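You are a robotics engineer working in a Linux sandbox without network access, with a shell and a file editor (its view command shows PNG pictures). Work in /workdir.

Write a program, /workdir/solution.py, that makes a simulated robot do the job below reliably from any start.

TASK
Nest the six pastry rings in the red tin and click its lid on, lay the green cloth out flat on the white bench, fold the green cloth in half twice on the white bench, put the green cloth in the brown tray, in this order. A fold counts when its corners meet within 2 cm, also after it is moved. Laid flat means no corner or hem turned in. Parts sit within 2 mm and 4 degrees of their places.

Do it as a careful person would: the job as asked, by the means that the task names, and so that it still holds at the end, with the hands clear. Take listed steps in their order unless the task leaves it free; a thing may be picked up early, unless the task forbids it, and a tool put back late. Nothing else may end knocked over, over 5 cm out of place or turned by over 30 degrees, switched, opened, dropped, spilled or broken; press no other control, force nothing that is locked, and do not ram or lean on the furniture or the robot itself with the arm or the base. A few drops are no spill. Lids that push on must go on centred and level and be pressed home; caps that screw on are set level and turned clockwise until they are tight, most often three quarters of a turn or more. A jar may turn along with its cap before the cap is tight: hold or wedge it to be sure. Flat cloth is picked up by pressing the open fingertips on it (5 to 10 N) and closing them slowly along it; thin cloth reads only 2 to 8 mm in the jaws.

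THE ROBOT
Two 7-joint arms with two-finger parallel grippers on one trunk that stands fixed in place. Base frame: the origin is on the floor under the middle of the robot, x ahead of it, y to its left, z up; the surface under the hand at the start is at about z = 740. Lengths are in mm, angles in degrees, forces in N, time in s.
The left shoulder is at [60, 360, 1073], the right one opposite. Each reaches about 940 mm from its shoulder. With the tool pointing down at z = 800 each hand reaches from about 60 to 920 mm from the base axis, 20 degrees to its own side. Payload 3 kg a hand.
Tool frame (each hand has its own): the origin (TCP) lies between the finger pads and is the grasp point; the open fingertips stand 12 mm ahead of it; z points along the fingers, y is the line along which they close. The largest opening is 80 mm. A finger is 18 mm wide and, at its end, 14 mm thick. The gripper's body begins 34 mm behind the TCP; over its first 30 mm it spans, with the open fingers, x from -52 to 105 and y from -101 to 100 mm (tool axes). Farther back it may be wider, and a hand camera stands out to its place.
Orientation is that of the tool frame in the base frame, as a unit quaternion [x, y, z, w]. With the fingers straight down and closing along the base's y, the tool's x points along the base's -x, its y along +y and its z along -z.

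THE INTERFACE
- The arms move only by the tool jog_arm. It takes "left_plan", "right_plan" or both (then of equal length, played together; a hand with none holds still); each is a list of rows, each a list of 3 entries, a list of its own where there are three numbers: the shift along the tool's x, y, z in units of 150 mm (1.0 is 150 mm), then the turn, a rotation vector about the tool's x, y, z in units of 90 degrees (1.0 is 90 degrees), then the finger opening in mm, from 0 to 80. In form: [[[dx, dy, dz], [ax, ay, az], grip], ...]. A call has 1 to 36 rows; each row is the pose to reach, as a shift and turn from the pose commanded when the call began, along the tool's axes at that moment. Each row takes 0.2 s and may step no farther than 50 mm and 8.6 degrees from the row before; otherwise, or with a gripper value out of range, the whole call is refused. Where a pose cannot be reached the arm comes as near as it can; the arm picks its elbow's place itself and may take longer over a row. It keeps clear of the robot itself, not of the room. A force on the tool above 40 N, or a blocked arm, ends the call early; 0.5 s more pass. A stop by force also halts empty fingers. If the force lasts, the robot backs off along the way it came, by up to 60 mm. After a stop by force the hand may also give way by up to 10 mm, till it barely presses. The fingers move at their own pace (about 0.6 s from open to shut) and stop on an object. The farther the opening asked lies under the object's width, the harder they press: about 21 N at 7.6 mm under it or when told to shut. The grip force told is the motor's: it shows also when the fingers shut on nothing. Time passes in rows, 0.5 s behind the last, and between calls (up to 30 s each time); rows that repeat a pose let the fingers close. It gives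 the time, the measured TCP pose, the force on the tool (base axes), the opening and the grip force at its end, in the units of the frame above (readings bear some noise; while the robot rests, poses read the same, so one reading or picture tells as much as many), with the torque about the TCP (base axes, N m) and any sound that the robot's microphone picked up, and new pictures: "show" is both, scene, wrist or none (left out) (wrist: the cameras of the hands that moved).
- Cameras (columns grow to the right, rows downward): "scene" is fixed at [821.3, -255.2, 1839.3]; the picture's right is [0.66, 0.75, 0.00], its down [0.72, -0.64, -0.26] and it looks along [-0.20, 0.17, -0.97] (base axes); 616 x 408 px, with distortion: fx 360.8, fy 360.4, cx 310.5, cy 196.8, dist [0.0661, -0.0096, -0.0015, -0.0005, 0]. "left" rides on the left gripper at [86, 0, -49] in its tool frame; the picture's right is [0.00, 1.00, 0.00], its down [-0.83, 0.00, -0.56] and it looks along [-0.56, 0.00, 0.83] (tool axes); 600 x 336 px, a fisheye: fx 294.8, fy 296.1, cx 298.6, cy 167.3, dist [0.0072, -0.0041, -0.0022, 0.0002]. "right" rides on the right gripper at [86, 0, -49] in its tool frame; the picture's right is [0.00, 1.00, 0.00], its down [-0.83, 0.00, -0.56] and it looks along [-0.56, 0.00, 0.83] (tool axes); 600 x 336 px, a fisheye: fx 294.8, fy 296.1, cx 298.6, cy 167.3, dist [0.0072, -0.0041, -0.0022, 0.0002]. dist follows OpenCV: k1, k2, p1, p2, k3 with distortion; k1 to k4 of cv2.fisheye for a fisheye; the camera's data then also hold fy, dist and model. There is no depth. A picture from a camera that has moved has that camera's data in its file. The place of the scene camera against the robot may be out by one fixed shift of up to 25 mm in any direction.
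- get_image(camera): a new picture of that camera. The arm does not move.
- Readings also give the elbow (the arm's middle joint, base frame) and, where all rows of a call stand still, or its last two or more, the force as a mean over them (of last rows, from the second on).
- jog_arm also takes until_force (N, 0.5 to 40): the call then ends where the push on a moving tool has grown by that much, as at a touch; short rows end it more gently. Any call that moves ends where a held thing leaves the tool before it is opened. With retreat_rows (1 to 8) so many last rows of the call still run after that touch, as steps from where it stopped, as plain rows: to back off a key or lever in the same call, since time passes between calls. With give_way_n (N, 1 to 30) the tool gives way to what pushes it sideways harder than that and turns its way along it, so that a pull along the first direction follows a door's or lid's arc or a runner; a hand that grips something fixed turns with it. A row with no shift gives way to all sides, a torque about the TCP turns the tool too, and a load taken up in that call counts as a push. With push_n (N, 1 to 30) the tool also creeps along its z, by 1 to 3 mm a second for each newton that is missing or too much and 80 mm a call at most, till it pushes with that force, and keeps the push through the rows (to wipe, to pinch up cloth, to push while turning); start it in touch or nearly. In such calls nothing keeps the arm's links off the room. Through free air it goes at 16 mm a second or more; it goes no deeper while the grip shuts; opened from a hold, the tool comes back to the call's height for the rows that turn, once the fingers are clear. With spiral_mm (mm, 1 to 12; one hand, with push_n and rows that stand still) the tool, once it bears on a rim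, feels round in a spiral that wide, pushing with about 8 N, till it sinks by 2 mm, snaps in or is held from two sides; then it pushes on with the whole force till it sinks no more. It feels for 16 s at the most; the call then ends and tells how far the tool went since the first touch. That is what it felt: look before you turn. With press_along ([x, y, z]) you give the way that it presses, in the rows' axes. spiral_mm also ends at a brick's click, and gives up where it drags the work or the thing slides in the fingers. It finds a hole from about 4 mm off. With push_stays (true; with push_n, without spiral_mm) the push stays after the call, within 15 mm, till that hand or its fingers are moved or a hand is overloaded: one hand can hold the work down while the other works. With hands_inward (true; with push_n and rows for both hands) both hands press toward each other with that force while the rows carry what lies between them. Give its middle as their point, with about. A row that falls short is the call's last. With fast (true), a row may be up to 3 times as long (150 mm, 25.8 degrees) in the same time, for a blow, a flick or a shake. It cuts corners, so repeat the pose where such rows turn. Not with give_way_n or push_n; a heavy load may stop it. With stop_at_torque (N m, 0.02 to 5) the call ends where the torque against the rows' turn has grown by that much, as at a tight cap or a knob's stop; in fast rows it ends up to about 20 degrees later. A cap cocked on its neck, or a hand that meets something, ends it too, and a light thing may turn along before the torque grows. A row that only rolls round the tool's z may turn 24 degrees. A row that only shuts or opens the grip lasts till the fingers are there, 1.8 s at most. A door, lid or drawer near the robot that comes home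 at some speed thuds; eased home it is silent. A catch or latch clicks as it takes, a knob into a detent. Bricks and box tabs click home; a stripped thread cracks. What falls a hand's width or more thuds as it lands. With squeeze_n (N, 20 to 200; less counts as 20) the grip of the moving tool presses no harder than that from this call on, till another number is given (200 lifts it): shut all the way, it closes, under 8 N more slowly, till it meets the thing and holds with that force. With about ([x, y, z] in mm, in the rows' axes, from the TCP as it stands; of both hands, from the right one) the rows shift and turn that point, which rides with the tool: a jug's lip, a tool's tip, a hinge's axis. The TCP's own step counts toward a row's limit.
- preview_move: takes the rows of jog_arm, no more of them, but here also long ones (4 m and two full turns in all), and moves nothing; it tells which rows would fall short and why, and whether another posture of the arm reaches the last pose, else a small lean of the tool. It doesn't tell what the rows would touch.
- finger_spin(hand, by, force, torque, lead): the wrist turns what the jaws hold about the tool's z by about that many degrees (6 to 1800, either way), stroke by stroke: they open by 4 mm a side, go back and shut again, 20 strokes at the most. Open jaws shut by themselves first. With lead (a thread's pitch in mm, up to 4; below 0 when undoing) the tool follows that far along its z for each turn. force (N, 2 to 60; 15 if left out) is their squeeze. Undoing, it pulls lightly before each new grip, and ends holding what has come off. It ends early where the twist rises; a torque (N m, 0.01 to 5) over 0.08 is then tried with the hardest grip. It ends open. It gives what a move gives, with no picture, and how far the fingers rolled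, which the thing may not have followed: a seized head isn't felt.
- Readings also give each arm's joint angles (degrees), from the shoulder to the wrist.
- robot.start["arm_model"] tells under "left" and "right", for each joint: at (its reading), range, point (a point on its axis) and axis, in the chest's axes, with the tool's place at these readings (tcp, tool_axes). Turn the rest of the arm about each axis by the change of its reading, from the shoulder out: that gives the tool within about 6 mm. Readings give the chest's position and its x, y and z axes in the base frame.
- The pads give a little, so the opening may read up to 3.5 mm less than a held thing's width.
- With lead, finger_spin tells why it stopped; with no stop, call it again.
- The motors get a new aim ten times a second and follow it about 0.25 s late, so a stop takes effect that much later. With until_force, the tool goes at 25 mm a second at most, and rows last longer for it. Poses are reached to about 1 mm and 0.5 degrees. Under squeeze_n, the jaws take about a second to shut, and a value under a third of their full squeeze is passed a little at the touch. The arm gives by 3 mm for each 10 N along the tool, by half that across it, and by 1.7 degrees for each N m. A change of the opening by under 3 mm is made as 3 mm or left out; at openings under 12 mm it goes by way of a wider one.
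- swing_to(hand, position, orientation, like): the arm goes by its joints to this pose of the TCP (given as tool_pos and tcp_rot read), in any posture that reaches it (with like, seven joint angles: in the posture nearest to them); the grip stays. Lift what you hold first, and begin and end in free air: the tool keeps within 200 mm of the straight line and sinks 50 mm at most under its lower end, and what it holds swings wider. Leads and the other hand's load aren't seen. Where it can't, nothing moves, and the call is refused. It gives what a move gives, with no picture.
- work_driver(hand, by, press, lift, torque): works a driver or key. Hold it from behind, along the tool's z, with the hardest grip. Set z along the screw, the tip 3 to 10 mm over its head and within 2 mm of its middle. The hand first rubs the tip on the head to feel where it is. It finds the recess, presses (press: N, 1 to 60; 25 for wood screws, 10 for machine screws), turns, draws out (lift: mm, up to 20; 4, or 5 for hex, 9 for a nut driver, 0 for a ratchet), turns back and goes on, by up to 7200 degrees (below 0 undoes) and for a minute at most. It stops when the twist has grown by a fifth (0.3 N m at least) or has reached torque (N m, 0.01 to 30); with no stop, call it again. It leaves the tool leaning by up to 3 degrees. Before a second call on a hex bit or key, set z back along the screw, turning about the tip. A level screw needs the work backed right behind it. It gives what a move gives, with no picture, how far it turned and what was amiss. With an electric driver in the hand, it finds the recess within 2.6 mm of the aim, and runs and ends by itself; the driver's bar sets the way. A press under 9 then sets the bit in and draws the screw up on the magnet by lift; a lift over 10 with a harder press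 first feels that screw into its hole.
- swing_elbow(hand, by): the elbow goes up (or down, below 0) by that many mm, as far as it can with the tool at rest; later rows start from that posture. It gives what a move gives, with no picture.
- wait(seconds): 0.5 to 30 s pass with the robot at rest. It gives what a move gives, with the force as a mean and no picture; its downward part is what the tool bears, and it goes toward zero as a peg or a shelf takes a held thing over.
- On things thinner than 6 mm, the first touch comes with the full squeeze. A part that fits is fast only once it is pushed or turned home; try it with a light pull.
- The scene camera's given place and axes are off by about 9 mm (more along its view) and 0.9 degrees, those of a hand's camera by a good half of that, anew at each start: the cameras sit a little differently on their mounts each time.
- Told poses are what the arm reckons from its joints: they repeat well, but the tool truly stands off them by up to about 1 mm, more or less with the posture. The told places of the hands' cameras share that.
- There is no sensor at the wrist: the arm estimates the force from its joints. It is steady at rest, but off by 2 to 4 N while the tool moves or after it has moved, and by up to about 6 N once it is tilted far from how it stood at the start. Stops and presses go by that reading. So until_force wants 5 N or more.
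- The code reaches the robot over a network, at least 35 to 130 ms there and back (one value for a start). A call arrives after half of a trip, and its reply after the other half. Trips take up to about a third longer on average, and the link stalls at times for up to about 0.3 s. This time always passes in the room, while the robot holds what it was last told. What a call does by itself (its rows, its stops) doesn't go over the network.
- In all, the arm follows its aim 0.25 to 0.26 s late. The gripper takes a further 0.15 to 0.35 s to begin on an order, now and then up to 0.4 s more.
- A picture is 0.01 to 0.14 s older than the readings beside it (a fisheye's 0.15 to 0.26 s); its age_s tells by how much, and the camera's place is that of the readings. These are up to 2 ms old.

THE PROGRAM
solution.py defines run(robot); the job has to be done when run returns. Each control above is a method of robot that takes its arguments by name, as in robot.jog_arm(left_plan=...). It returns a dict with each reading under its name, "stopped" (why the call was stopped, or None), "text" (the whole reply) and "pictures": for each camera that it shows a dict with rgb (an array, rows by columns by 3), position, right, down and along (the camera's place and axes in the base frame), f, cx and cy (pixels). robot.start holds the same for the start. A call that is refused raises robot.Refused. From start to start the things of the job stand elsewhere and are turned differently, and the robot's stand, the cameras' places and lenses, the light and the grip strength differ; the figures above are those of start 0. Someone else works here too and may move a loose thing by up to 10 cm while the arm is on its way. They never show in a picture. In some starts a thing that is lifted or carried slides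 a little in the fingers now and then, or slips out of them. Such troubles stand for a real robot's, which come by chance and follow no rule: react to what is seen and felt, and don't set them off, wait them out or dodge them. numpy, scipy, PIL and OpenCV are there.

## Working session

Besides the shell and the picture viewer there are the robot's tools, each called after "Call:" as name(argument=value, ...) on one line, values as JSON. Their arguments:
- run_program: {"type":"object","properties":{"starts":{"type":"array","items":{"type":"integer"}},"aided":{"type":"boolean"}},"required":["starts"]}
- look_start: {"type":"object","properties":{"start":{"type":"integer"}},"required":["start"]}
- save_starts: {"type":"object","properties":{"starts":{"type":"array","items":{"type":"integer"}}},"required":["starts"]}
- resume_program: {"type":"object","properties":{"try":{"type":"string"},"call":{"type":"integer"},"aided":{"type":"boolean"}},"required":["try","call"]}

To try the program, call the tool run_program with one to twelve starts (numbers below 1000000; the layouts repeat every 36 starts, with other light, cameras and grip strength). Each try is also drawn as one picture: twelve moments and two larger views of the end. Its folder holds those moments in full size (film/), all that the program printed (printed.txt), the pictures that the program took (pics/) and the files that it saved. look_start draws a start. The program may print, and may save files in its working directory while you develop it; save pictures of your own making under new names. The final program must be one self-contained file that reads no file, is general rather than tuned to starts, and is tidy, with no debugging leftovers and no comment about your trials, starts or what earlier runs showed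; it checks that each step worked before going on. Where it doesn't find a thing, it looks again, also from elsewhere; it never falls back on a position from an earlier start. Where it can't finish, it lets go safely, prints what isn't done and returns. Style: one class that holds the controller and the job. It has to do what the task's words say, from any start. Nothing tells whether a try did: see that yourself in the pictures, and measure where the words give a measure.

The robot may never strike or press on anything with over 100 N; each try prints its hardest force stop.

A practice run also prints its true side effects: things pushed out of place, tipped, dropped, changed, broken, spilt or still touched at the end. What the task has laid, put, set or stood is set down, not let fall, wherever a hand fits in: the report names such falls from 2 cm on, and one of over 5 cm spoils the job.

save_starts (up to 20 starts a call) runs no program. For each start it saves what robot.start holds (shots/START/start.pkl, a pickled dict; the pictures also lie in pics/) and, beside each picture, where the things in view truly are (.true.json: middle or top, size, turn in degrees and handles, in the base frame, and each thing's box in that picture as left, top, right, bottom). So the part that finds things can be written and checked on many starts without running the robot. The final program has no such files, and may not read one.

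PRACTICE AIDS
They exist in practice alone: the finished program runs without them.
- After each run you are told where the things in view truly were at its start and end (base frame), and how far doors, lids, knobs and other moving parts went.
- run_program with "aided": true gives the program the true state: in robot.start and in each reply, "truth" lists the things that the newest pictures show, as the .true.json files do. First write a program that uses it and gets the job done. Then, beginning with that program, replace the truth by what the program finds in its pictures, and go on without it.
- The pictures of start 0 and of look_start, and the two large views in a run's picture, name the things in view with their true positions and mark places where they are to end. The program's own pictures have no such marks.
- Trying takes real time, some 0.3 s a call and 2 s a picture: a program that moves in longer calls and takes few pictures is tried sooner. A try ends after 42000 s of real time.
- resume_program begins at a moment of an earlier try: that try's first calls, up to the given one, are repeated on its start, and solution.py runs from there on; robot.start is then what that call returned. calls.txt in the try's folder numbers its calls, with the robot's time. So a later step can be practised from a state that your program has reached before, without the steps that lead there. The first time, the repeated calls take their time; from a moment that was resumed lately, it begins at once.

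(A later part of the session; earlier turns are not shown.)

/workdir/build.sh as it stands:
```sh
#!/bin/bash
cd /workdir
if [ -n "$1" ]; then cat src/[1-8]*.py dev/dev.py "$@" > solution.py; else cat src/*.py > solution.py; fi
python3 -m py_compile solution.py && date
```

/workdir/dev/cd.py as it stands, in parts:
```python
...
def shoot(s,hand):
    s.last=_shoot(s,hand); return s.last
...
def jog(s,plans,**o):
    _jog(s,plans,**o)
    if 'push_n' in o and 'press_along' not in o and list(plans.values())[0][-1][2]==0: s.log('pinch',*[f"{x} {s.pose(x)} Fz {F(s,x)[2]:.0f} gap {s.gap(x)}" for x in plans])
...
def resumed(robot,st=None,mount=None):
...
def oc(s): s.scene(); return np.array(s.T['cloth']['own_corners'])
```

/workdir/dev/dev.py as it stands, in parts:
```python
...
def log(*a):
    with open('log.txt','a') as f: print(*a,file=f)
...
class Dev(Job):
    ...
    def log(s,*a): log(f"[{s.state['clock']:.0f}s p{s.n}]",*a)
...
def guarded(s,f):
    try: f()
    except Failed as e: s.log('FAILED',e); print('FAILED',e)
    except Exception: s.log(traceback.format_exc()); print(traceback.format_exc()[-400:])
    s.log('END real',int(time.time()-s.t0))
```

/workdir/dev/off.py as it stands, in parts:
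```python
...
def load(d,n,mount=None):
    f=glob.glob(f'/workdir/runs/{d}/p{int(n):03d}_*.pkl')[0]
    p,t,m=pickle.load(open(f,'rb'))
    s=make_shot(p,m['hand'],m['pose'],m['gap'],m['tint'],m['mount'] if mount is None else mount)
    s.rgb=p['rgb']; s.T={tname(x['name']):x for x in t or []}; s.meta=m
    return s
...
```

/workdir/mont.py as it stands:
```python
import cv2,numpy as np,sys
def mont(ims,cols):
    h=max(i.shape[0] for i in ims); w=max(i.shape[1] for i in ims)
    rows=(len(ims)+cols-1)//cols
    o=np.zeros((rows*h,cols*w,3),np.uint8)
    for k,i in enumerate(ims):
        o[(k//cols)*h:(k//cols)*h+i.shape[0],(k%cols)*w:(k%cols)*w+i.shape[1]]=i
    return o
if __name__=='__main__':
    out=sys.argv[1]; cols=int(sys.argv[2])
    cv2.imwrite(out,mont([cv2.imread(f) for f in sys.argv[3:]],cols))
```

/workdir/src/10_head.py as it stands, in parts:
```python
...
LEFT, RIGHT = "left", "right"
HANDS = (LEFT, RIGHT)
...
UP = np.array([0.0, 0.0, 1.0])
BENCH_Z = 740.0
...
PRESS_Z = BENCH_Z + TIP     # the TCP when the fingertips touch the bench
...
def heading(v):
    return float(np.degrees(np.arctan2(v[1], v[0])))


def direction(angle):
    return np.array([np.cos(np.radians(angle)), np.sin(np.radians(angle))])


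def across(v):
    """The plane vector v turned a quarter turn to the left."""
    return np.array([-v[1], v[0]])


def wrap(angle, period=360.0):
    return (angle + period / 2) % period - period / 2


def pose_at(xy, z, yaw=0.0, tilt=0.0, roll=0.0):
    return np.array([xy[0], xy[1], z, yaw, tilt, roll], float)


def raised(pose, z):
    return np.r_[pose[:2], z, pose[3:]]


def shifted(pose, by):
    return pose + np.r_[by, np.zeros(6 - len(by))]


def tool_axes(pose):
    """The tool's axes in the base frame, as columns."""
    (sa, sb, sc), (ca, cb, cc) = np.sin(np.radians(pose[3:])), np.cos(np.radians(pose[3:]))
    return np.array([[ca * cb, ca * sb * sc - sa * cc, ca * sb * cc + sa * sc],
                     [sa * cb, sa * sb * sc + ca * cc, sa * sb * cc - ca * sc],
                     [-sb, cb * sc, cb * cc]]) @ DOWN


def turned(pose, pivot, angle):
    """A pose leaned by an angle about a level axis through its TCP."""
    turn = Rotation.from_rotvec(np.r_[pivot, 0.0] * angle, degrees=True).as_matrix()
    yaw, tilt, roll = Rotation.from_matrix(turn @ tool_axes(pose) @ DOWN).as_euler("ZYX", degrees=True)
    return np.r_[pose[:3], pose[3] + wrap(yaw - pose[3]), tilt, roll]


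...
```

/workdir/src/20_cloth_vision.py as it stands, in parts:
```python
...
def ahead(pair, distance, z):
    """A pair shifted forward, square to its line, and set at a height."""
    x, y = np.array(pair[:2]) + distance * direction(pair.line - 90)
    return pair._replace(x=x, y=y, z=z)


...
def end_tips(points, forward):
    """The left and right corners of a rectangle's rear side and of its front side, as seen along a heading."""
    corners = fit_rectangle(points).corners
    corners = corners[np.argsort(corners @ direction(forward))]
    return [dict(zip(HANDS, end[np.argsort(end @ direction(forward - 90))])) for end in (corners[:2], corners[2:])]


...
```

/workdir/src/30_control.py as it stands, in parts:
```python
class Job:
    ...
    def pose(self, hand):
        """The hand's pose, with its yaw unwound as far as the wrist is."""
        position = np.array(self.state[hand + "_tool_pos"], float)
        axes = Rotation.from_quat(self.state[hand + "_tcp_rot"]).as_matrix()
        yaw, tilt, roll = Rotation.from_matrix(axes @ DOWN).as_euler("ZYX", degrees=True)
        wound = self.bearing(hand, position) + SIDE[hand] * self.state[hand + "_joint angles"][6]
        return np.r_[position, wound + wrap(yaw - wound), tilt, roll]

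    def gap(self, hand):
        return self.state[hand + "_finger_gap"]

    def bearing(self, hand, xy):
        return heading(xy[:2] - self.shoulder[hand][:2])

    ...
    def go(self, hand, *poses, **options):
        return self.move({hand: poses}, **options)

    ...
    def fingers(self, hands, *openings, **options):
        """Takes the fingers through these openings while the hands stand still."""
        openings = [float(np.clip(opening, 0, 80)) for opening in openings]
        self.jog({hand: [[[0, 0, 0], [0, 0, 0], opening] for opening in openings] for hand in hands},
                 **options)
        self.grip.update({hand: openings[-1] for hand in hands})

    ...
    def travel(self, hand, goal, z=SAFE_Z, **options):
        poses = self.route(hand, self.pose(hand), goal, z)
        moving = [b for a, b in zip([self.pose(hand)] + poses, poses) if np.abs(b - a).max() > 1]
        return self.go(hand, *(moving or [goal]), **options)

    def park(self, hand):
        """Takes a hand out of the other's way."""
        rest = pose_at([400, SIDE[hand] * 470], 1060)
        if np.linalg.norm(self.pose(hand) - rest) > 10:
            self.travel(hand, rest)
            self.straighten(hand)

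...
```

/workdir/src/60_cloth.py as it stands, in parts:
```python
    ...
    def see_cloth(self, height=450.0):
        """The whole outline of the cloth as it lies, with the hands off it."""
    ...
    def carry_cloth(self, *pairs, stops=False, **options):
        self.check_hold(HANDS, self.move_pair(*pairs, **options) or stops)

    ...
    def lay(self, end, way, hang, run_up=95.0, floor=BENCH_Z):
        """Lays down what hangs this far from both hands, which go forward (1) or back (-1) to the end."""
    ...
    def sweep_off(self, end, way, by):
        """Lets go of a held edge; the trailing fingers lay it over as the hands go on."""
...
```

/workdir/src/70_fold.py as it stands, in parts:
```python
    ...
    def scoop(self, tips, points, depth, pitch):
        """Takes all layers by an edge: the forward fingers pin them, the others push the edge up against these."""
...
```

Call:
resume_program(try="031_start27", call=367, aided=true)

```text
start 27: the program ran to its end; ended at 771 s after 61 calls; force stops 1, the hardest at 40 N; side effects: shift tray was pushed out of place; dough cloth is still touched; picture: runs/053_start27/film.png
truly, at the start (base frame, mm): red tin middle [520.0, 266.0, 750.0], turned -20.0 degrees; purple pastry ring middle [623.0, 287.0, 755.0], turned 5.0 degrees; green pastry ring middle [376.0, 263.0, 755.0], turned -68.0 degrees; yellow pastry ring middle [446.0, 399.0, 755.0], turned -130.0 degrees; orange pastry ring middle [666.0, 416.0, 755.0], turned 42.0 degrees; pink pastry ring middle [537.0, 479.0, 755.0], turned 57.0 degrees; teal pastry ring middle [602.0, 146.0, 755.0], turned 48.0 degrees; red tin lid middle [747.0, 204.0, 764.0], turned -171.0 degrees; green cloth middle [585.0,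 -75.0, 760.0], its own corners [[497.0, 20.0, 741.0], [618.0, -23.0, 741.0], [642.0, -65.0, 760.0], [501.0, -171.0, 742.0]], 22% lying open; white bench top [660.0, -10.0, 740.0], turned -90.0 degrees; shift tray top [520.0, -410.0, 744.0], turned -90.0 degrees; brown tray middle [520.0, -410.0, 755.0], turned -90.0 degrees
truly, at the end (base frame, mm): red tin middle [523.0, 465.0, 750.0], turned -26.0 degrees; red tin lid middle [523.0, 465.0, 774.0], turned -176.0 degrees; green cloth middle [509.0, 28.0, 759.0], its own corners [[401.0, 113.0, 741.0], [528.0, -29.0, 742.0], [384.0, 106.0, 764.0], [387.0, 101.0, 741.0]], 22% lying open; white bench top [660.0, -10.0, 740.0], turned -90.0 degrees; shift tray top [449.0, -139.0, 744.0], turned -121.0 degrees; brown tray middle [449.0, -139.0, 755.0], turned -121.0 degrees
FAILED the cloth slipped
```

```bash
cd /workdir && cut -c1-260 runs/053_start27/log.txt; ls runs/053_start27/
```

```text
[666s p2] cloth_outline area 90 (620,-121 a86 b4) (804,190 a84 b2) (585,312 a98 b5) (404,10 a89 b2)
      mid [603.2  97.8] ax 59 L [361.7 352. ] B [251.3 253.2] rough 9 blunt 4
      own [[598,315,742],[414,18,741],[404,10,744],[585,316,743]] nn 13 all 361 open 0.52 top 753
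[686s p4] pinch left [447.3  34.9 755.  -31.6  -0.1   2.4] Fz 6 gap 9.5
[691s p4] pinch right [620.1 -69.2 754.1 148.9   0.3  -2.6] Fz 8 gap 5.9
[691s p4] scoop 
[693s p5]   carry [559.1  25.8 822.  148.6 201.2] gaps 9.2 4.4 own [[597,313,742],[459,86,803],[457,87,805],[582,312,744]] nn 15 all 273 open 0.4 top 827 [-3,23,33,135,-29,27,23] [4,45,29,96,-28,45,-102]
   left behind p6 left None
   left behind p7 right None
[698s p8]   carry [528.9 -23.7 896.  148.6 201.2] gaps 9.2 4.4 own [[528,212,742],[482,-106,741],[428,36,880],[513,210,743]] nn 206 all 321 open 0.35 top 903 [-4,13,44,135,-15,35,20] [-5,30,34,109,-23,47,-106]
   left behind p9 left [-27.   6.]
   left behind p10 right [-19. -18.]
[702s p11]   carry [596.9 114.8 814.  149.  201.2] gaps 9.2 4.4 own [[528,212,742],[551,-57,741],[496,172,796],[513,211,742]] nn 242 all 271 open 0.27 top 819 [-11,22,31,137,-27,25,11] [15,59,28,69,-29,57,-101]
   left behind p12 left [-0.  1.]
   left behind p13 right [ 1. -4.]
[705s p14]   carry [613.  146.6 780.  148.8 201.2] gaps 9.2 4.4 own [[528,212,742],[563,-44,741],[513,204,763],[513,211,741]] nn 254 all 260 open 0.26 top 786 [-11,28,25,135,-32,22,11] [18,65,26,66,-32,46,-99]
[706s p15]   carry [618.1 155.1 765.  148.8 201.2] gaps 9.2 4.4 own [[530,213,741],[567,-38,741],[518,211,749],[515,213,741]] nn 254 all 256 open 0.26 top 770 [-10,30,23,133,-34,20,11] [20,70,26,59,-31,48,-100]
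[715s p15] fold_by_hem 
[724s p18] cloth_outline area 45 (443,86 a108 b5) (558,-38 a98 b2) (651,-41 a91 b2) (740,103 a87 b4) (521,232 a86 b4)
      mid [583.7  88.1] ax -35 L [243.3 253.5] B [202.6 165.7] rough 27 blunt 33
      own [[529,213,741],[565,-39,741],[509,212,751],[514,213,741]] nn 255 all 257 open 0.27 top 767
[724s p18] MARK fold2 own [[529,213,741],[565,-39,741],[509,212,751],[514,213,741]] nn 255 all 257 open 0.27 top 767
[728s p20] find_tray mid [ 519.  -412.4] ax -0 L [318.3 316.4] B [247.8 248.4] rough 6 blunt 10 true [520.0, -410.0, 755.0]
[744s p21] find_tray mid [ 449.2 -138.2] ax -31 L [319.1 316.8] B [247.3 247.7] rough 6 blunt 11 true [451.0, -137.0, 755.0]
[744s p21] slide_tray 
[747s p22] cloth_outline area 46 (438,83 a109 b5) (557,-39 a96 b4) (649,-40 a96 b2) (736,103 a93 b4) (520,233 a82 b4)
      mid [580.6  87.5] ax -35 L [244.4 252.8] B [202.9 170.9] rough 28 blunt 35
      own [[529,213,741],[565,-39,741],[509,212,751],[514,213,741]] nn 255 all 257 open 0.27 top 767
[759s p24]   ! stopped in row 1 (right hand): the force on the tool passed its limit at 40 N (the readings are from after the stop); the commanded pose is now the measured one
[764s p24] pinch left [476.8  92.4 755.7 -38.5  -0.    2.4] Fz 8 gap 4.4
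[768s p24] pinch right [627.7 -25.5 757.1 141.7  -0.2  -3.1] Fz 7 gap 0.0
[768s p24] scoop 
[771s p24]   ! left hand out of reach, approached as far as the arm can: row 12 (row 12: the arm would meet the other arm; short by 8.0 mm and 0.0 degrees)
[771s p25]   carry [490.2 -69.6 808.  149.1 192.4] gaps 3.7 0.0 own [[401,113,741],[528,-29,742],[384,106,764],[387,101,741]] nn 191 all 199 open 0.22 top 824 [4,29,38,132,-38,29,42] [11,29,12,123,-13,28,-114]
[771s p25] FAILED the cloth slipped
[771s p25] END real 235
calls.txt
film
film.png
log.txt
m002.jpg
m018.jpg
m022.jpg
p001_scene.pkl
p002_right.pkl
p003_left.pkl
p004_right.pkl
p005_scene.pkl
p006_left.pkl
p007_right.pkl
p008_scene.pkl
p009_left.pkl
p010_right.pkl
p011_scene.pkl
p012_left.pkl
p013_right.pkl
p014_scene.pkl
p015_scene.pkl
p016_left.pkl
p017_right.pkl
p018_right.pkl
p019_scene.pkl
p020_right.pkl
p021_right.pkl
p022_right.pkl
p023_left.pkl
p024_right.pkl
p025_scene.pkl
pics
printed.txt
solution.py
```

```bash
cd /workdir && cat mv.py mz.py && python3 mv.py 053_start27 3 6 7 9 10 16 m018
```

```text
import sys,glob,cv2,pickle,numpy as np
from mont import mont
# mv.py RUN cols items : N = picture, mN = map
d=sorted(glob.glob(f'runs/{sys.argv[1]}*'))[-1]; ims=[]
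for n in sys.argv[3:]:
    dd=d
    if ':' in n: dd,n=n.split(':'); dd=sorted(glob.glob(f'runs/*{dd}'))[-1]
    if n[0]=='m': im=cv2.imread(f'{dd}/m{int(n[1:]):03d}.jpg')[30:340,20:520]
    else:
        f=glob.glob(f'{dd}/p{int(n):03d}_*.pkl')[0]; im=np.ascontiguousarray(pickle.load(open(f,'rb'))[0]['rgb'][...,::-1])
        im=cv2.resize(im[10:345,120:560],(407,310)) if 'scene' in f else cv2.resize(im,(500,280),interpolation=cv2.INTER_AREA)
    im=np.ascontiguousarray(im); cv2.putText(im,n,(3,14),0,.5,(0,255,255),1); ims.append(im)
cv2.imwrite('view/a.png',mont(ims,int(sys.argv[2])))
import sys,glob,cv2,pickle,numpy as np
from mont import mont
# mz.py RUN cols items : zoom on fingers
d=sorted(glob.glob(f'runs/{sys.argv[1]}*'))[-1]; ims=[]
for n in sys.argv[3:]:
    f=glob.glob(f'{d}/p{int(n):03d}_*.pkl')[0]; im=np.ascontiguousarray(pickle.load(open(f,'rb'))[0]['rgb'][...,::-1])
    im=im[136:336,140:460]; im=np.clip(im*(140/np.percentile(im,80)),0,255).astype(np.uint8)
    im=cv2.resize(im,None,fx=1.25,fy=1.25,interpolation=cv2.INTER_CUBIC); cv2.putText(im,n,(3,14),0,.5,(0,255,255),1); ims.append(im)
cv2.imwrite('view/a.png',mont(ims,int(sys.argv[2])))
```

View /workdir/view/a.png

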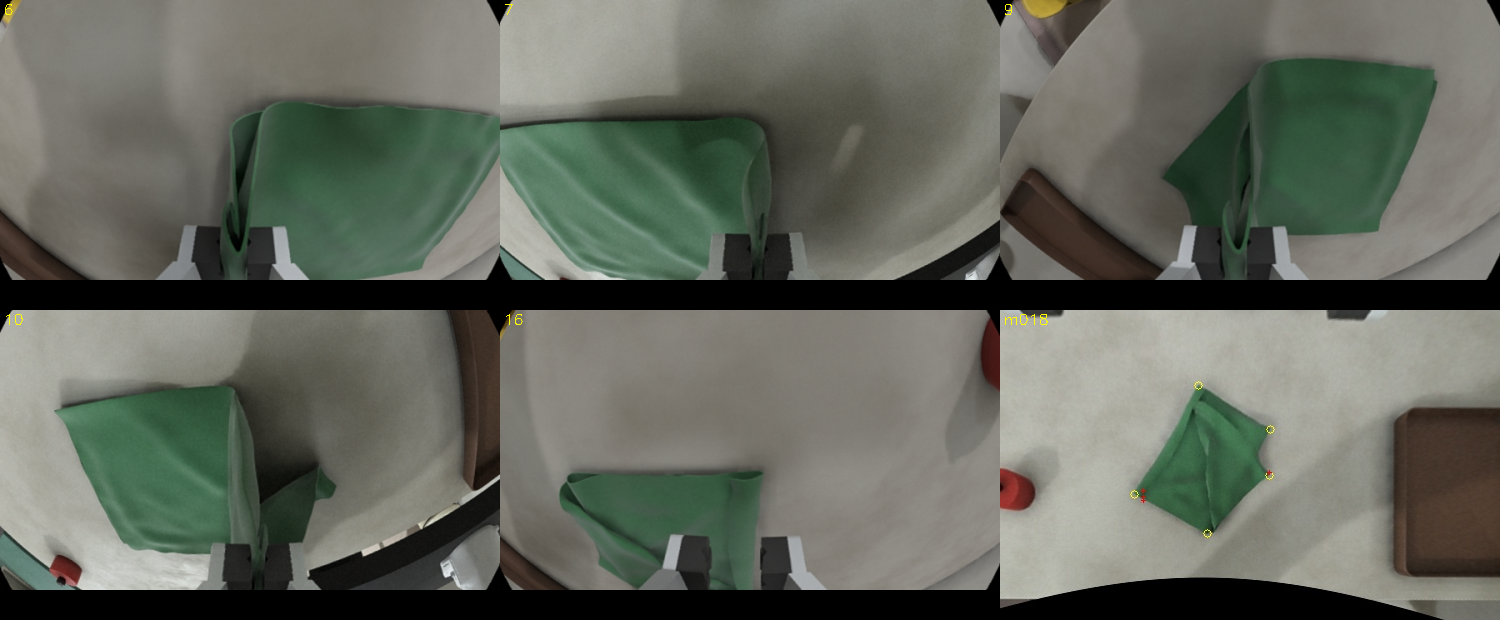

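```bash
cd /workdir
sed -n '/folding and stowing the cloth/,/^import pickle/p' runs/045_start27/solution.py | cut -c1-170; tail -22 runs/045_start27/solution.py | cut -c1-200; cut -c1-220 runs/045_start27/log.txt; grep -n "carry" runs/043_start27/log.txt | cut -c1-170
```

```text
    # ------------------------------------------------------------ folding and stowing the cloth

    def fold_by_middle(self, points):
        """Lifts the flat cloth by its short middle line, so that it hangs in half, and lays it down so.

        It is laid aslant, for the hands to take its end without meeting each other.
        """
        grasp, hang, line = middle_pair(points), LENGTH / 2 - 5, 60.0
        self.pinch_with_both({hand: self.pinch_pose(hand, pose[:2], pose[3])
                              for hand, pose in self.pair_poses(grasp).items()}, points)
        hanging = grasp._replace(z=BENCH_Z + hang + 40)
        self.carry_cloth(hanging, speed=120)
        span = self.stretch(hanging._replace(span=BREADTH - 20), slack=0)
        crease = [max(self.near_edge + 212, 600), 100] + (LENGTH / 4 - 12) * direction(line - 90)
        end = Pair(*crease, 0.0, line, span - 2, pitch=20)
        self.lay(end, 1, hang)
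        self.sweep_off(end, 1, 35)

    def scoop(self, grasp, points):
        """Takes all layers by a hem: the forward fingers pin them, the others turn the hem up against these."""
        self.pinch_with_both(self.pair_poses(ahead(grasp, 2 - PINCH_OPENING / 2, PRESS_Z)), points,
                             toward=direction(grasp.line - 90))
        self.carry_cloth(ahead(grasp, 10, PRESS_Z + 60), speed=80, dwell=2)

    def lay_flap(self, end, floor):
        """Sets the held hem down on what lies at this height, and strokes its flap flat."""
        self.carry_cloth(ahead(end, 0, floor + TIP + 8.5), speed=40, dwell=1)
        for opening, distance, speed in ((20.0, 8, 15), (24.0, FLAP + 12, 40)):
            self.grip.update({hand: opening for hand in HANDS})
            self.move({hand: [pose] for hand, pose in self.pair_poses(
                ahead(end, -distance, floor + TIP + 8.5)).items()}, speed=speed, dwell=1)
        self.lift_hands(HANDS)
        aside = 50 * direction(end.line)
        self.move({hand: [self.lean(hand, shifted(self.pose(hand), SIDE[hand] * aside))] for hand in HANDS})

    def free_corners(self, hem):
        """Where the hovering hands see the corners of the hem that lies on the bench about there."""
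        tips = {}
        for hand, pose in self.pair_poses(hem._replace(toe=45)).items():
            cells = to_bench(np.argwhere(colour_map([self.shoot(hand)], "cloth", BENCH_Z + 3)[0])[:, ::-1])
            cells = cells[np.linalg.norm(cells - pose[:2], axis=1) < 120]
            if len(cells) < 50:
                raise Failed("the lower corners are not seen")
            depth = cells @ direction(pose[3])
            tips[hand] = cells[depth < depth.min() + 4].mean(axis=0) - 3 * direction(pose[3])
        return tips

    def fold_by_hem(self, points):
        """Hangs the halved cloth from one end, lays the other end down and brings the held one onto it."""
        grasp, hang = end_pair(points, 60.0), BREADTH - FLAP + TIP
        self.scoop(grasp, points)
        self.carry_cloth(ahead(grasp, 160, BENCH_Z + hang + 45), speed=140)
        hem = Pair(max(self.near_edge + 120, 520), 90.0, 0.0, 90.0, grasp.span)
        self.carry_cloth(ahead(hem, -95, BENCH_Z + hang + 45), speed=180, dwell=4)
        self.carry_cloth(ahead(hem, -95, BENCH_Z + hang + 24), ahead(hem, 55, BENCH_Z + hang - 42),
                         ahead(hem, 150, BENCH_Z + hang - 165), speed=120, dwell=1)
        self.carry_cloth(ahead(hem, 110, BENCH_Z + 150), ahead(hem, 60, BENCH_Z + 105), speed=100, dwell=3)
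        tips = self.free_corners(hem)
        end = ahead(hem_pair(tips[LEFT], tips[RIGHT])._replace(span=grasp.span), 5, 0.0)
        self.carry_cloth(ahead(end, 20, BENCH_Z + 75), ahead(end, 4, BENCH_Z + 40), speed=60)
        self.cloth = np.array(ahead(end, BREADTH / 4 - FLAP, 0)[:2])
        self.lay_flap(end, BENCH_Z + 6)

    def stow(self, points):
        """Takes the folded cloth by its open edge and lays it in the tray."""
        grasp, hang = end_pair(points, 0.0)._replace(pitch=self.stow_pitch), BREADTH / 2 - FLAP + TIP
        self.scoop(grasp, points)
        self.carry_cloth(ahead(grasp, 90, TRAY_RIM_Z + hang + 30)._replace(pitch=0), speed=120)
        end = ahead(Pair(*self.tray.middle, 0.0, self.tray.axis + 180, grasp.span), FLAP - BREADTH / 4 + 10, 0.0)
        self.lay(end, -1, hang, run_up=22, floor=TRAY_FLOOR_Z + 6)
        self.lay_flap(end, TRAY_FLOOR_Z + 6)


import pickle, time, traceback
    s.work=np.array([max(s.near_edge+190,600),max(b[1]+70,20)],float); s.cloth=np.array(s.T['cloth']['centre'][:2])
    return s
_carry=Job.carry_cloth
def carry_cloth(s,*a,**k):
    _carry(s,*a,**k)
    if getattr(s,'verbose',0): s.scene(); s.log('  carry',np.array(a[-1][:5]),G(s),own(s),J(s))
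Job.carry_cloth=carry_cloth
def J(s): return ' '.join(str([int(q) for q in s.state[h+'_joint angles']]).replace(' ','') for h in HANDS)
traced('free_corners',lambda s,a,r:f"{r} {own(s)}")
FLAP=31.
_cc=Job.carry_cloth
def cc(s,*a,**k):
    _cc(s,*a,**k); s.shoot(LEFT)
Job.carry_cloth=cc
def exp(s):
    s.verbose=1
    p=s.see_cloth(380)
    s.fold_by_hem(p)
    p=s.see_cloth(300); s.log('MARK fold2')
    g=end_pair(p,0.); log(g, {h:tool_axes(q)[:,2] for h,q in s.pair_poses(g._replace(pitch=8)).items()})
def run(robot):
    s=resumed(robot,27); guarded(s,lambda:exp(s))
[666s p2] cloth_outline area 91 (405,10 a92 b0) (619,-121 a86 b4) (806,191 a81 b2) (588,318 a97 b4)
      mid [604.3  99.5] ax 59 L [364.7 357.8] B [252.6 251.3] rough 4 blunt 4
      own [[598,315,742],[414,18,741],[404,10,744],[585,316,743]] nn 13 all 361 open 0.52 top 753
[668s p3] cloth_outline area 91 (404,11 a92 b2) (619,-121 a87 b4) (806,191 a81 b2) (587,318 a95 b4)
      mid [604.2  99.7] ax 59 L [364.5 357.8] B [252.9 251.7] rough 4 blunt 4
      own [[598,315,742],[414,18,741],[404,10,744],[585,316,743]] nn 13 all 361 open 0.52 top 753
[688s p5] pinch left [441.   21.8 755.5 -31.8  -0.    0.3] Fz 8 gap 2.6 right [607.2 -80.2 754.7 148.5  -0.3  -0.3] Fz 7 gap 3.7
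[689s p6]   carry [528.6 -20.  812.  148.4 195.7] gaps 2.6 2.6 own [[597,311,742],[420,8,741],[423,42,797],[583,310,742]] nn 66 all 351 open 0.49 top 811 [7,25,29,134,-27,26,28] [-3,41,32,108,-33,40,-98]
[689s p7] scoop 
[693s p8]   carry [ 607.2  107.8 1116.   148.4  195.7] gaps 2.6 2.6 own [[628,106,743],[685,45,870],[503,169,1104],[516,183,776]] nn 321 all 387 open 0.09 top 1117 [-10,-10,32,122,6,67,-13] [9,40,39,62,-25,76,-104]
[697s p10]   carry [ 425.    90.  1116.    90.   195.7] gaps 2.6 2.6 own [[498,-16,742],[417,-11,872],[422,212,1104],[431,205,775]] nn 322 all 435 open 0.09 top 1117 [1,-29,21,139,11,68,-73] [0,-11,40,121,8,67,-52]
[701s p12]   carry [670.   90.  906.   90.  195.7] gaps 2.6 2.6 own [[499,-11,741],[548,-14,760],[668,211,895],[475,203,741]] nn 247 all 319 open 0.35 top 907 [-2,27,19,107,-12,47,-66] [5,42,31,88,-24,56,-46]
[704s p14]   carry [580.   90.  845.   90.  195.7] gaps 2.6 2.6 own [[499,-11,741],[548,-12,759],[578,214,833],[475,204,741]] nn 138 all 256 open 0.33 top 846 [-2,22,19,127,-14,32,-62] [5,36,30,108,-26,42,-38]
[704s p17] free_corners {'left': array([480.1, 203.9]), 'right': array([420.8, -76. ])} own [[499,-11,741],[548,-12,759],[578,214,833],[475,204,741]] nn 138 all 256 open 0.33 top 846
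[708s p18]   carry [488.5  60.  780.   78.  195.7] gaps 2.6 2.6 own [[499,-11,741],[545,-16,756],[512,181,768],[475,204,741]] nn 51 all 231 open 0.26 top 785 [3,26,17,136,-23,19,-60] [8,31,25,130,-32,24,-17]
[710s p20]   carry [484.6  60.8 766.5  78.  195.7] gaps 2.6 2.6 own [[499,-11,741],[543,-17,756],[508,182,756],[475,204,741]] nn 47 all 232 open 0.26 top 782 [5,27,15,136,-25,17,-58] [10,32,24,129,-33,23,-15]
[716s p21] fold_by_hem 
[723s p22] cloth_outline area 53 (410,-83 a68 b13) (584,-102 a99 b4) (598,211 a83 b4) (486,205 a144 b8) (439,186 a93 b3)
      mid [504.9  54. ] ax 85 L [313.5 267.6] B [160.9 186.4] rough 22 blunt 7
      own [[488,-11,741],[533,-19,755],[441,180,741],[479,207,741]] nn 48 all 233 open 0.3 top 781
[723s p22] MARK fold2
Pair(x=np.float64(448.17797152844327), y=np.float64(53.148383357888186), z=752.0, line=81.27238787067961, span=np.float64(211.6348239501073), toe=90.0, splay=0.0, pitch=0.0) {'left': array([-0.1,  0. , -1. ]), 'right': a
[723s p22] END real 315
9:[690s p7]   carry [568.3  37.4 812.  149.6 207.7] gaps 4.2 4.2 own [[598,311,742],[458,93,769],[449,86,778],[584,311,744]] nn 15 all 272 open 0.38 top 823 [1,23,27,135,
10:[694s p10]   carry [ 626.6  136.6 1051.   149.6  207.7] gaps 4.2 4.2 own [[537,192,758],[516,190,1012],[507,182,1021],[532,212,771]] nn 24 all 265 open 0.06 top 1066 [
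11:[698s p12]   carry [ 375.    90.  1051.    90.   207.7] gaps 4.2 4.2 own [[369,200,757],[366,213,1011],[355,217,1019],[382,214,770]] nn 23 all 263 open 0.05 top 1065 [
12:[702s p13]   carry [630.   90.  856.   90.  207.7] gaps 4.2 4.2 own [[406,199,742],[620,212,817],[610,216,826],[423,212,741]] nn 21 all 227 open 0.33 top 871 [-2,27,19
13:[704s p14]   carry [585.   90.  835.   90.  207.7] gaps 4.2 4.2 own [[406,199,742],[575,213,797],[565,217,805],[422,212,741]] nn 21 all 178 open 0.29 top 851 [-3,24,19
15:[707s p18]   carry [486.   79.6 802.   90.  207.7] gaps 4.2 4.2 own [[406,199,742],[468,203,765],[461,207,773],[422,212,741]] nn 21 all 66 open 0.24 top 815 [-5,23,24,
16:[710s p20]   carry [508.   79.6 772.   90.  207.7] gaps 3.7 4.2 own [[409,202,741],[481,203,750],[477,204,760],[425,215,741]] nn 21 all 73 open 0.24 top 787 [0,26,18,1
```

```bash
cd /workdir
tail -3 runs/051_start27/calls.txt; tail -5 runs/051_start27/log.txt | cut -c1-200
cat > dev/c4.py <<'EOF'
def exp(s):
    s.verbose=1
    pts=s.see_cloth(380)
    rear,front=end_tips(pts,60.); g=s.scoop(rear,pts,38.,0.)
    s.carry_cloth(ahead(g,20,PRESS_Z+60),speed=80,dwell=2)
    s.carry_cloth(ahead(g,110,BENCH_Z+215),speed=100,dwell=6)
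    for h in HANDS: s.shoot(h)
    s.carry_cloth(ahead(g,110,BENCH_Z+235),speed=100,dwell=10)
    s.lay(g,-1,155,run_up=30); s.sweep_off(g,-1,40); s.see_cloth(300)
def run(robot):
    s=resumed(robot,27); guarded(s,lambda:exp(s))
EOF
./build.sh dev/cd.py dev/c4.py
```

```text
418 744.1 s get_image
419 747.0 s jog_arm
420 747.1 s get_image
[734s p20] cloth_outline area 45 (432,90 a88 b4) (639,-58 a86 b4) (743,86 a90 b3) (543,230 a116 b3)
      mid [589.5  89.2] ax -37 L [254.6 250.7] B [177.2 187.9] rough 9 blunt 13
      own [[557,231,743],[524,198,757],[524,209,751],[540,231,741]] nn 17 all 49 open 0.27 top 762
[734s p20] MARK fold2 own [[557,231,743],[524,198,757],[524,209,751],[540,231,741]] nn 17 all 49 open 0.27 top 762
[747s p25] END real 417
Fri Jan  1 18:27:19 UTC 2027
```

Call:
resume_program(try="051_start27", call=420, aided=true)

```text
start 27: the program ran to its end; ended at 811 s after 35 calls; force stops 0; side effects: none; picture: runs/054_start27/film.png
truly, at the start (base frame, mm): red tin middle [520.0, 266.0, 750.0], turned -20.0 degrees; purple pastry ring middle [623.0, 287.0, 755.0], turned 5.0 degrees; green pastry ring middle [376.0, 263.0, 755.0], turned -68.0 degrees; yellow pastry ring middle [446.0, 399.0, 755.0], turned -130.0 degrees; orange pastry ring middle [666.0, 416.0, 755.0], turned 42.0 degrees; pink pastry ring middle [537.0, 479.0, 755.0], turned 57.0 degrees; teal pastry ring middle [602.0, 146.0, 755.0], turned 48.0 degrees; red tin lid middle [747.0, 204.0, 764.0], turned -171.0 degrees; green cloth middle [585.0, -75.0, 760.0], its own corners [[497.0, 20.0, 741.0], [618.0, -23.0, 741.0], [642.0, -65.0, 760.0], [501.0, -171.0, 742.0]], 22% lying open; white bench top [660.0, -10.0, 740.0], turned -90.0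 degrees; shift tray top [520.0, -410.0, 744.0], turned -90.0 degrees; brown tray middle [520.0, -410.0, 755.0], turned -90.0 degrees
truly, at the end (base frame, mm): red tin middle [523.0, 465.0, 750.0], turned -26.0 degrees; red tin lid middle [523.0, 465.0, 774.0], turned -176.0 degrees; green cloth middle [591.0, 100.0, 744.0], its own corners [[560.0, 241.0, 741.0], [518.0, 199.0, 754.0], [538.0, 230.0, 757.0], [556.0, 250.0, 741.0]], 28% lying open; white bench top [660.0, -10.0, 740.0], turned -90.0 degrees; shift tray top [520.0, -410.0, 744.0], turned -90.0 degrees
```

```bash
cd /workdir && d=$(ls -d runs/* | tail -1); cut -c1-175 $d/log.txt
```

```text
[756s p2] cloth_outline area 46 (432,89 a88 b5) (640,-53 a83 b6) (744,85 a87 b2) (544,230 a118 b4)
      mid [590.   90.3] ax -36 L [252.2 252.9] B [173.5 189.1] rough 10 blunt 14
      own [[557,231,743],[524,198,757],[524,209,751],[540,231,741]] nn 17 all 49 open 0.27 top 762
[774s p4] pinch left [471.5 104.  757.  -34.   -0.4   0.4] Fz 7 gap 8.6
[779s p4] pinch right [636.9  -7.4 755.5 145.6   0.1  -0.4] Fz 8 gap 3.3
[779s p4] scoop 
[780s p5]   carry [565.6  65.1 812.  145.6 200.2] gaps 3.7 3.1 own [[560,239,743],[523,204,754],[535,226,759],[543,238,741]] nn 26 all 52 open 0.22 top 822 [-82,-44,116,133,65
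[784s p6]   carry [616.4 139.4 955.  145.6 200.2] gaps 3.7 3.1 own [[534,195,761],[534,217,836],[532,221,797],[530,209,769]] nn 39 all 78 open 0.06 top 967 [-75,-33,92,132,43,
[788s p9]   carry [616.4 139.4 975.  145.6 200.2] gaps 3.7 3.1 own [[531,192,782],[533,216,856],[531,219,817],[527,207,790]] nn 39 all 78 open 0.06 top 987 [-72,-33,88,131,41,
[790s p10]   carry [658.7 201.3 940.  145.6 200.2] gaps 3.7 3.1 own [[572,246,746],[575,274,820],[573,275,781],[570,262,754]] nn 39 all 79 open 0.06 top 952 [-93,-28,103,129,3
[794s p11]   carry [554.3  48.6 762.  145.6 200.2] gaps 3.7 3.1 own [[559,240,741],[519,201,754],[539,233,756],[554,249,741]] nn 38 all 61 open 0.25 top 776 [-102,-36,141,133,
[794s p11] lay gaps 3.7 3.1 [471.5 105.4 762.2 -34.4   0.    0.1] [637.   -7.4 762.5 145.8  -0.   -0.1]
[808s p12] cloth_outline area 49 (644,-48 a95 b2) (753,102 a92 b2) (558,248 a103 b2) (448,87 a99 b6)
      mid [600.5  97.2] ax -36 L [237.8 243.5] B [186.1 195. ] rough 16 blunt 2
      own [[560,241,741],[518,199,754],[538,230,757],[556,250,741]] nn 37 all 65 open 0.28 top 764
[811s p13] cloth_outline area 49 (643,-49 a93 b3) (753,102 a92 b2) (557,247 a103 b2) (435,92 a87 b5)
      mid [597.1  98.3] ax -35 L [251.4 243.8] B [187.1 197.6] rough 11 blunt 5
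      own [[560,241,741],[518,199,754],[538,230,757],[556,250,741]] nn 37 all 65 open 0.28 top 764
[811s p13] END real 294
```

```bash
cd /workdir
cat > mz.py <<'EOF'
import sys,glob,cv2,pickle,numpy as np
from mont import mont
# mz.py RUN cols items : zoom on fingers (item RUN:N for another run)
ims=[]
for n in sys.argv[3:]:
    r,k=n.split(':') if ':' in n else (sys.argv[1],n)
    d=sorted(glob.glob(f'runs/{r}*'))[-1]
    f=glob.glob(f'{d}/p{int(k):03d}_*.pkl')[0]; im=np.ascontiguousarray(pickle.load(open(f,'rb'))[0]['rgb'][...,::-1])
    im=im[206:336,235:385].astype(float); g=im[...,1][im[...,1]>im[...,2]*1.25]
    im=np.clip(im*(170/np.percentile(g if len(g)>50 else im,95)),0,255).astype(np.uint8)
    im=cv2.resize(im,None,fx=2.4,fy=2.4,interpolation=cv2.INTER_CUBIC); cv2.putText(im,n,(3,14),0,.5,(0,255,255),1); ims.append(im)
cv2.imwrite('view/a.png',mont(ims,int(sys.argv[2])))
EOF
ls runs/044_start27/*.pkl runs/051_start27/*.pkl | xargs -n1 basename | tr '\n' ' '; cut -c1-200 runs/044_start27/log.txt | head -30; python3 mz.py 053 4 045:7 045:9 053:6 053:7 054:7 054:8 053:12 053:13
```

```text
p001_scene.pkl p002_scene.pkl p003_left.pkl p004_scene.pkl p005_left.pkl p006_scene.pkl p007_left.pkl p008_scene.pkl p009_left.pkl p010_scene.pkl p011_left.pkl p012_scene.pkl p013_left.pkl p014_scene.pkl p015_left.pkl p016_scene.pkl p017_scene.pkl p018_left.pkl p019_scene.pkl p020_left.pkl p021_scene.pkl p022_left.pkl p023_scene.pkl p024_left.pkl p025_scene.pkl p026_left.pkl p027_scene.pkl p028_left.pkl p029_scene.pkl p030_left.pkl p001_scene.pkl p002_right.pkl p003_left.pkl p004_right.pkl p005_scene.pkl p006_left.pkl p007_right.pkl p008_scene.pkl p009_scene.pkl p010_scene.pkl p011_left.pkl p012_right.pkl p013_scene.pkl p014_left.pkl p015_right.pkl p016_scene.pkl p017_scene.pkl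 p018_left.pkl p019_right.pkl p020_right.pkl p021_scene.pkl p022_scene.pkl p023_left.pkl p024_left.pkl p025_left.pkl   down gap 52.4 z 755.5 p3 bottom/top (v,u,z) [[0, 12, 743], [6, 1, 748]]
  close gap 23.3 z 755.6 p5 bottom/top (v,u,z) [[19, 23, 756], [12, 4, 762]]
  close gap 13.4 z 755.7 p7 bottom/top (v,u,z) [[32, 20, 753], [18, 6, 767]]
[685s p7] pinch left [592.3 279.7 756.  -30.7  -0.1   0.4] Fz 8 gap 3.3
  close gap 3.3 z 756.0 p9 bottom/top (v,u,z) [[33, 23, 756], [30, 6, 772]]
  lifted gap 3.3 z 808.2 p11 bottom/top (v,u,z) [[43, 23, 809], [40, 5, 824]]
  swept gap 40.3 z 761.4 p13 bottom/top (v,u,z) [[-4, 8, 742], [-1, -1, 741]]
  free gap 40.3 z 806.2 p15 bottom/top (v,u,z) [[-3, 8, 748], [-1, -1, 747]]
  down gap 58.3 z 755.5 p18 bottom/top (v,u,z) [[8, 7, 741], [0, 0, 744]]
  close gap 31.2 z 755.7 p20 bottom/top (v,u,z) [[13, 8, 741], [10, 1, 741]]
  close gap 21.1 z 755.7 p22 bottom/top (v,u,z) [[23, 9, 741], [20, 1, 746]]
[711s p22] pinch left [447.8  37.5 756.3 -30.9  -0.1  -0.2] Fz 7 gap 4.8
  close gap 4.8 z 756.3 p24 bottom/top (v,u,z) [[41, 9, 746], [40, 4, 754]]
  lifted gap 4.6 z 808.5 p26 bottom/top (v,u,z) [[51, 9, 798], [50, 3, 807]]
  swept gap 39.8 z 762.0 p28 bottom/top (v,u,z) [[25, 6, 741], [-11, 2, 741]]
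  free gap 39.8 z 807.3 p30 bottom/top (v,u,z) [[24, 7, 741], [-8, 2, 742]]
[721s p30] END real 331
```

View /workdir/view/a.png

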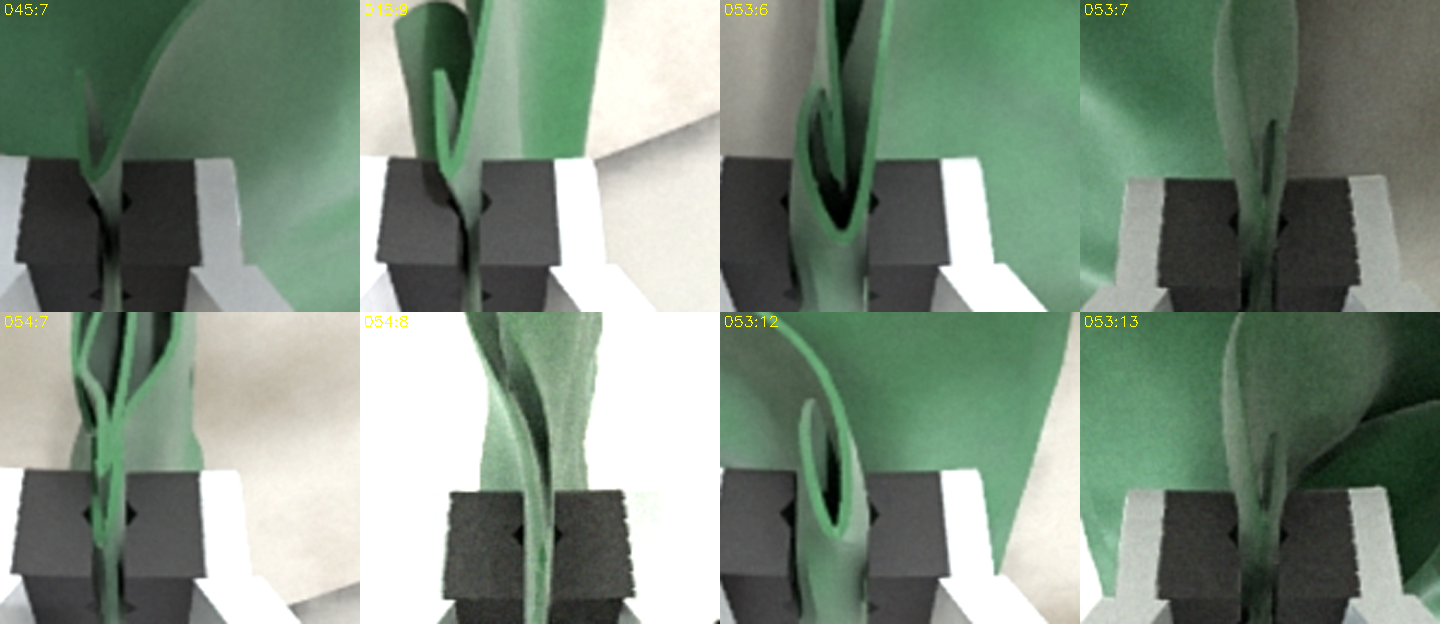

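```bash
cd /workdir
sed -n '/^def J(s)/,$p' runs/044_start27/solution.py | cut -c1-220
```

```text
def J(s): return ' '.join(str([int(q) for q in s.state[h+'_joint angles']]).replace(' ','') for h in HANDS)
traced('free_corners',lambda s,a,r:f"{r} {own(s)}")
def oc(s): s.scene(); return np.array(s.T['cloth']['own_corners'])
def pinned(s,hands,way,gaps,force):
    """way: level unit vector toward the finger that stays put"""
    plans={}
    for h in hands:
        g0=s.gap(h); v=np.r_[way,0]@tool_axes(s.pose(h))
        plans[h]=[[(v*(g0-max(l,4))/300).tolist(),[0,0,0],float(o)] for o,l in zip(gaps,[g0]+list(gaps[:-1]))]
        s.grip[h]=float(gaps[-1])
    s.jog(plans,push_n=force)
def scoop(s,tip,fw,ids,vB,op,u=24):
    d=direction(149); h=LEFT
    def rep(tag):
        o=oc(s)[ids]; n=s.shoot(h).n; p=s.pose(h)
        log(f'  {tag} gap {s.gap(h)} z {p[2]:.1f} p{n} bottom/top (v,u,z)',[[round((q[:2]-tip)@fw),round(-(q[:2]-tip)@d),round(q[2])] for q in o])
    a=pose_at(tip-u*d+(vB-op/2)*fw,PRESS_Z,-31); s.grip[h]=op
    s.travel(h,raised(a,785),z=800,dwell=2)
    s.go(h,raised(a,PRESS_Z+12),until_force=8); s.go(h,raised(a,PRESS_Z-4),speed=10,until_force=5)
    s.fingers([h],op,op,op,op,push_n=8); rep('down')
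    for g in (vB-12,vB-22,0):
        pinned(s,[h],fw,[*np.linspace(s.gap(h),g,2+int((s.gap(h)-g)/4))[1:],g,g],8); rep('close')
    p=s.pose(h); s.go(h,shifted(p,np.r_[10*fw,55]),speed=80,dwell=2); rep('lifted')
    s.go(h,shifted(p,np.r_[0,0,5]),speed=60,dwell=1)
    s.grip[h]=20.; s.go(h,shifted(p,np.r_[-8*fw,5]),speed=15,dwell=2)
    s.grip[h]=40.; s.go(h,shifted(p,np.r_[-(vB+20)*fw,5]),speed=40,dwell=1); rep('swept')
    s.go(h,shifted(s.pose(h),45*UP),dwell=2); rep('free')
def exp(s):
    s.park(RIGHT); ax=direction(59)
    scoop(s,np.array([585,316.])+5.6*ax,-ax,[0,3],36,52.)
    o=oc(s)
    scoop(s,o[2,:2].astype(float),ax,[1,2],44,58.)
def run(robot):
    s=resumed(robot,27); guarded(s,lambda:exp(s))
```

```bash
cd /workdir && cat > dev/c5.py <<'EOF'
def pinned(s,h,way,gaps,force):
    g0=s.gap(h); v=np.r_[way,0]@tool_axes(s.pose(h))
    s.jog({h:[[(v*(g0-max(l,4))/300).tolist(),[0,0,0],float(o)] for o,l in zip(gaps,[g0]+list(gaps[:-1]))]},push_n=force); s.grip[h]=float(gaps[-1])
def trial(s,ids,fw,d,vB,pitch,force=8,u=14,h=LEFT):
    """fw: into the cloth; d: outward along the hem; vB from the outermost hem"""
    o=oc(s)[ids,:2]; tip=fw*(o@fw).min()+d*(o@d).min(); op=vB+10
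    def rep(tag,pic=False):
        o=oc(s)[ids]; p=s.pose(h)
        log(f'  {tag} gap {s.gap(h)} z {p[2]:.1f}',f'p{s.shoot(h).n}' if pic else '','low/top (v,u,z)',[[round((q[:2]-tip)@fw),round(-(q[:2]-tip)@d),round(q[2])] for q in o])
    log('TRIAL',ids,'B',vB,'pitch',pitch,'force',force); rep('before')
    yaw=heading(-d); mid=s.bearing(h,tip)-45; yaw=mid+wrap(yaw-mid)
    a=turned(pose_at(tip-u*d+(vB-op/2)*fw,PRESS_Z,yaw),across(fw),pitch); s.grip[h]=op
    s.travel(h,raised(a,785),z=800,dwell=2)
    s.go(h,raised(a,PRESS_Z+12),until_force=8); s.go(h,raised(a,PRESS_Z-4),speed=10,until_force=5)
    s.fingers([h],op,op,op,op,push_n=force); rep('down')
    for g in (vB-8,0):
        pinned(s,h,fw,[*np.linspace(s.gap(h),g,2+int((s.gap(h)-g)/4))[1:],g,g],force); rep('close')
    p=s.pose(h); s.go(h,shifted(p,np.r_[6*fw,35]),speed=80,dwell=1); rep('lifted',1)
    p=pose_at(p,756.,yaw)
    s.go(h,shifted(p,np.r_[0,0,5]),speed=60,dwell=1)
    s.grip[h]=20.; s.go(h,shifted(p,np.r_[-8*fw,5]),speed=15,dwell=2)
    s.go(h,shifted(p,np.r_[-(vB+20)*fw,5]),speed=40,dwell=1)
    s.go(h,shifted(s.pose(h),45*UP),dwell=1); rep('free')
def exp(s):
    s.park(RIGHT); ax=direction(59); d=direction(149)
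    trial(s,[0,3],-ax,d,24,-5)
    trial(s,[1,2],ax,d,28,-5)
    trial(s,[0,3],-ax,d,20,0)
    trial(s,[1,2],ax,d,24,-5,14)
def run(robot):
    s=resumed(robot,27); guarded(s,lambda:exp(s))
EOF
./build.sh dev/cd.py dev/c5.py
```

```text
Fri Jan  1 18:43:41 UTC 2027
```

Call:
resume_program(try="031_start27", call=367, aided=true)

```text
start 27: the program ran to its end; ended at 752 s after 78 calls; force stops 0; side effects: none; picture: runs/055_start27/film.png
truly, at the start (base frame, mm): red tin middle [520.0, 266.0, 750.0], turned -20.0 degrees; purple pastry ring middle [623.0, 287.0, 755.0], turned 5.0 degrees; green pastry ring middle [376.0, 263.0, 755.0], turned -68.0 degrees; yellow pastry ring middle [446.0, 399.0, 755.0], turned -130.0 degrees; orange pastry ring middle [666.0, 416.0, 755.0], turned 42.0 degrees; pink pastry ring middle [537.0, 479.0, 755.0], turned 57.0 degrees; teal pastry ring middle [602.0, 146.0, 755.0], turned 48.0 degrees; red tin lid middle [747.0, 204.0, 764.0], turned -171.0 degrees; green cloth middle [585.0, -75.0, 760.0], its own corners [[497.0, 20.0, 741.0], [618.0, -23.0, 741.0], [642.0, -65.0, 760.0], [501.0, -171.0, 742.0]], 22% lying open; white bench top [660.0, -10.0, 740.0], turned -90.0 degrees; shift tray top [520.0, -410.0, 744.0], turned -90.0 degrees; brown tray middle [520.0, -410.0, 755.0], turned -90.0 degrees
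truly, at the end (base frame, mm): red tin middle [523.0, 465.0, 750.0], turned -26.0 degrees; red tin lid middle [523.0, 465.0, 774.0], turned -176.0 degrees; green cloth middle [598.0, 102.0, 742.0], its own corners [[591.0, 315.0, 749.0], [418.0, 14.0, 741.0], [411.0, -3.0, 757.0], [569.0, 310.0, 744.0]], 51% lying open; white bench top [660.0, -10.0, 740.0], turned -90.0 degrees; shift tray top [520.0, -410.0, 744.0], turned -90.0 degrees; brown tray middle [520.0, -410.0, 755.0], turned -90.0 degrees
```

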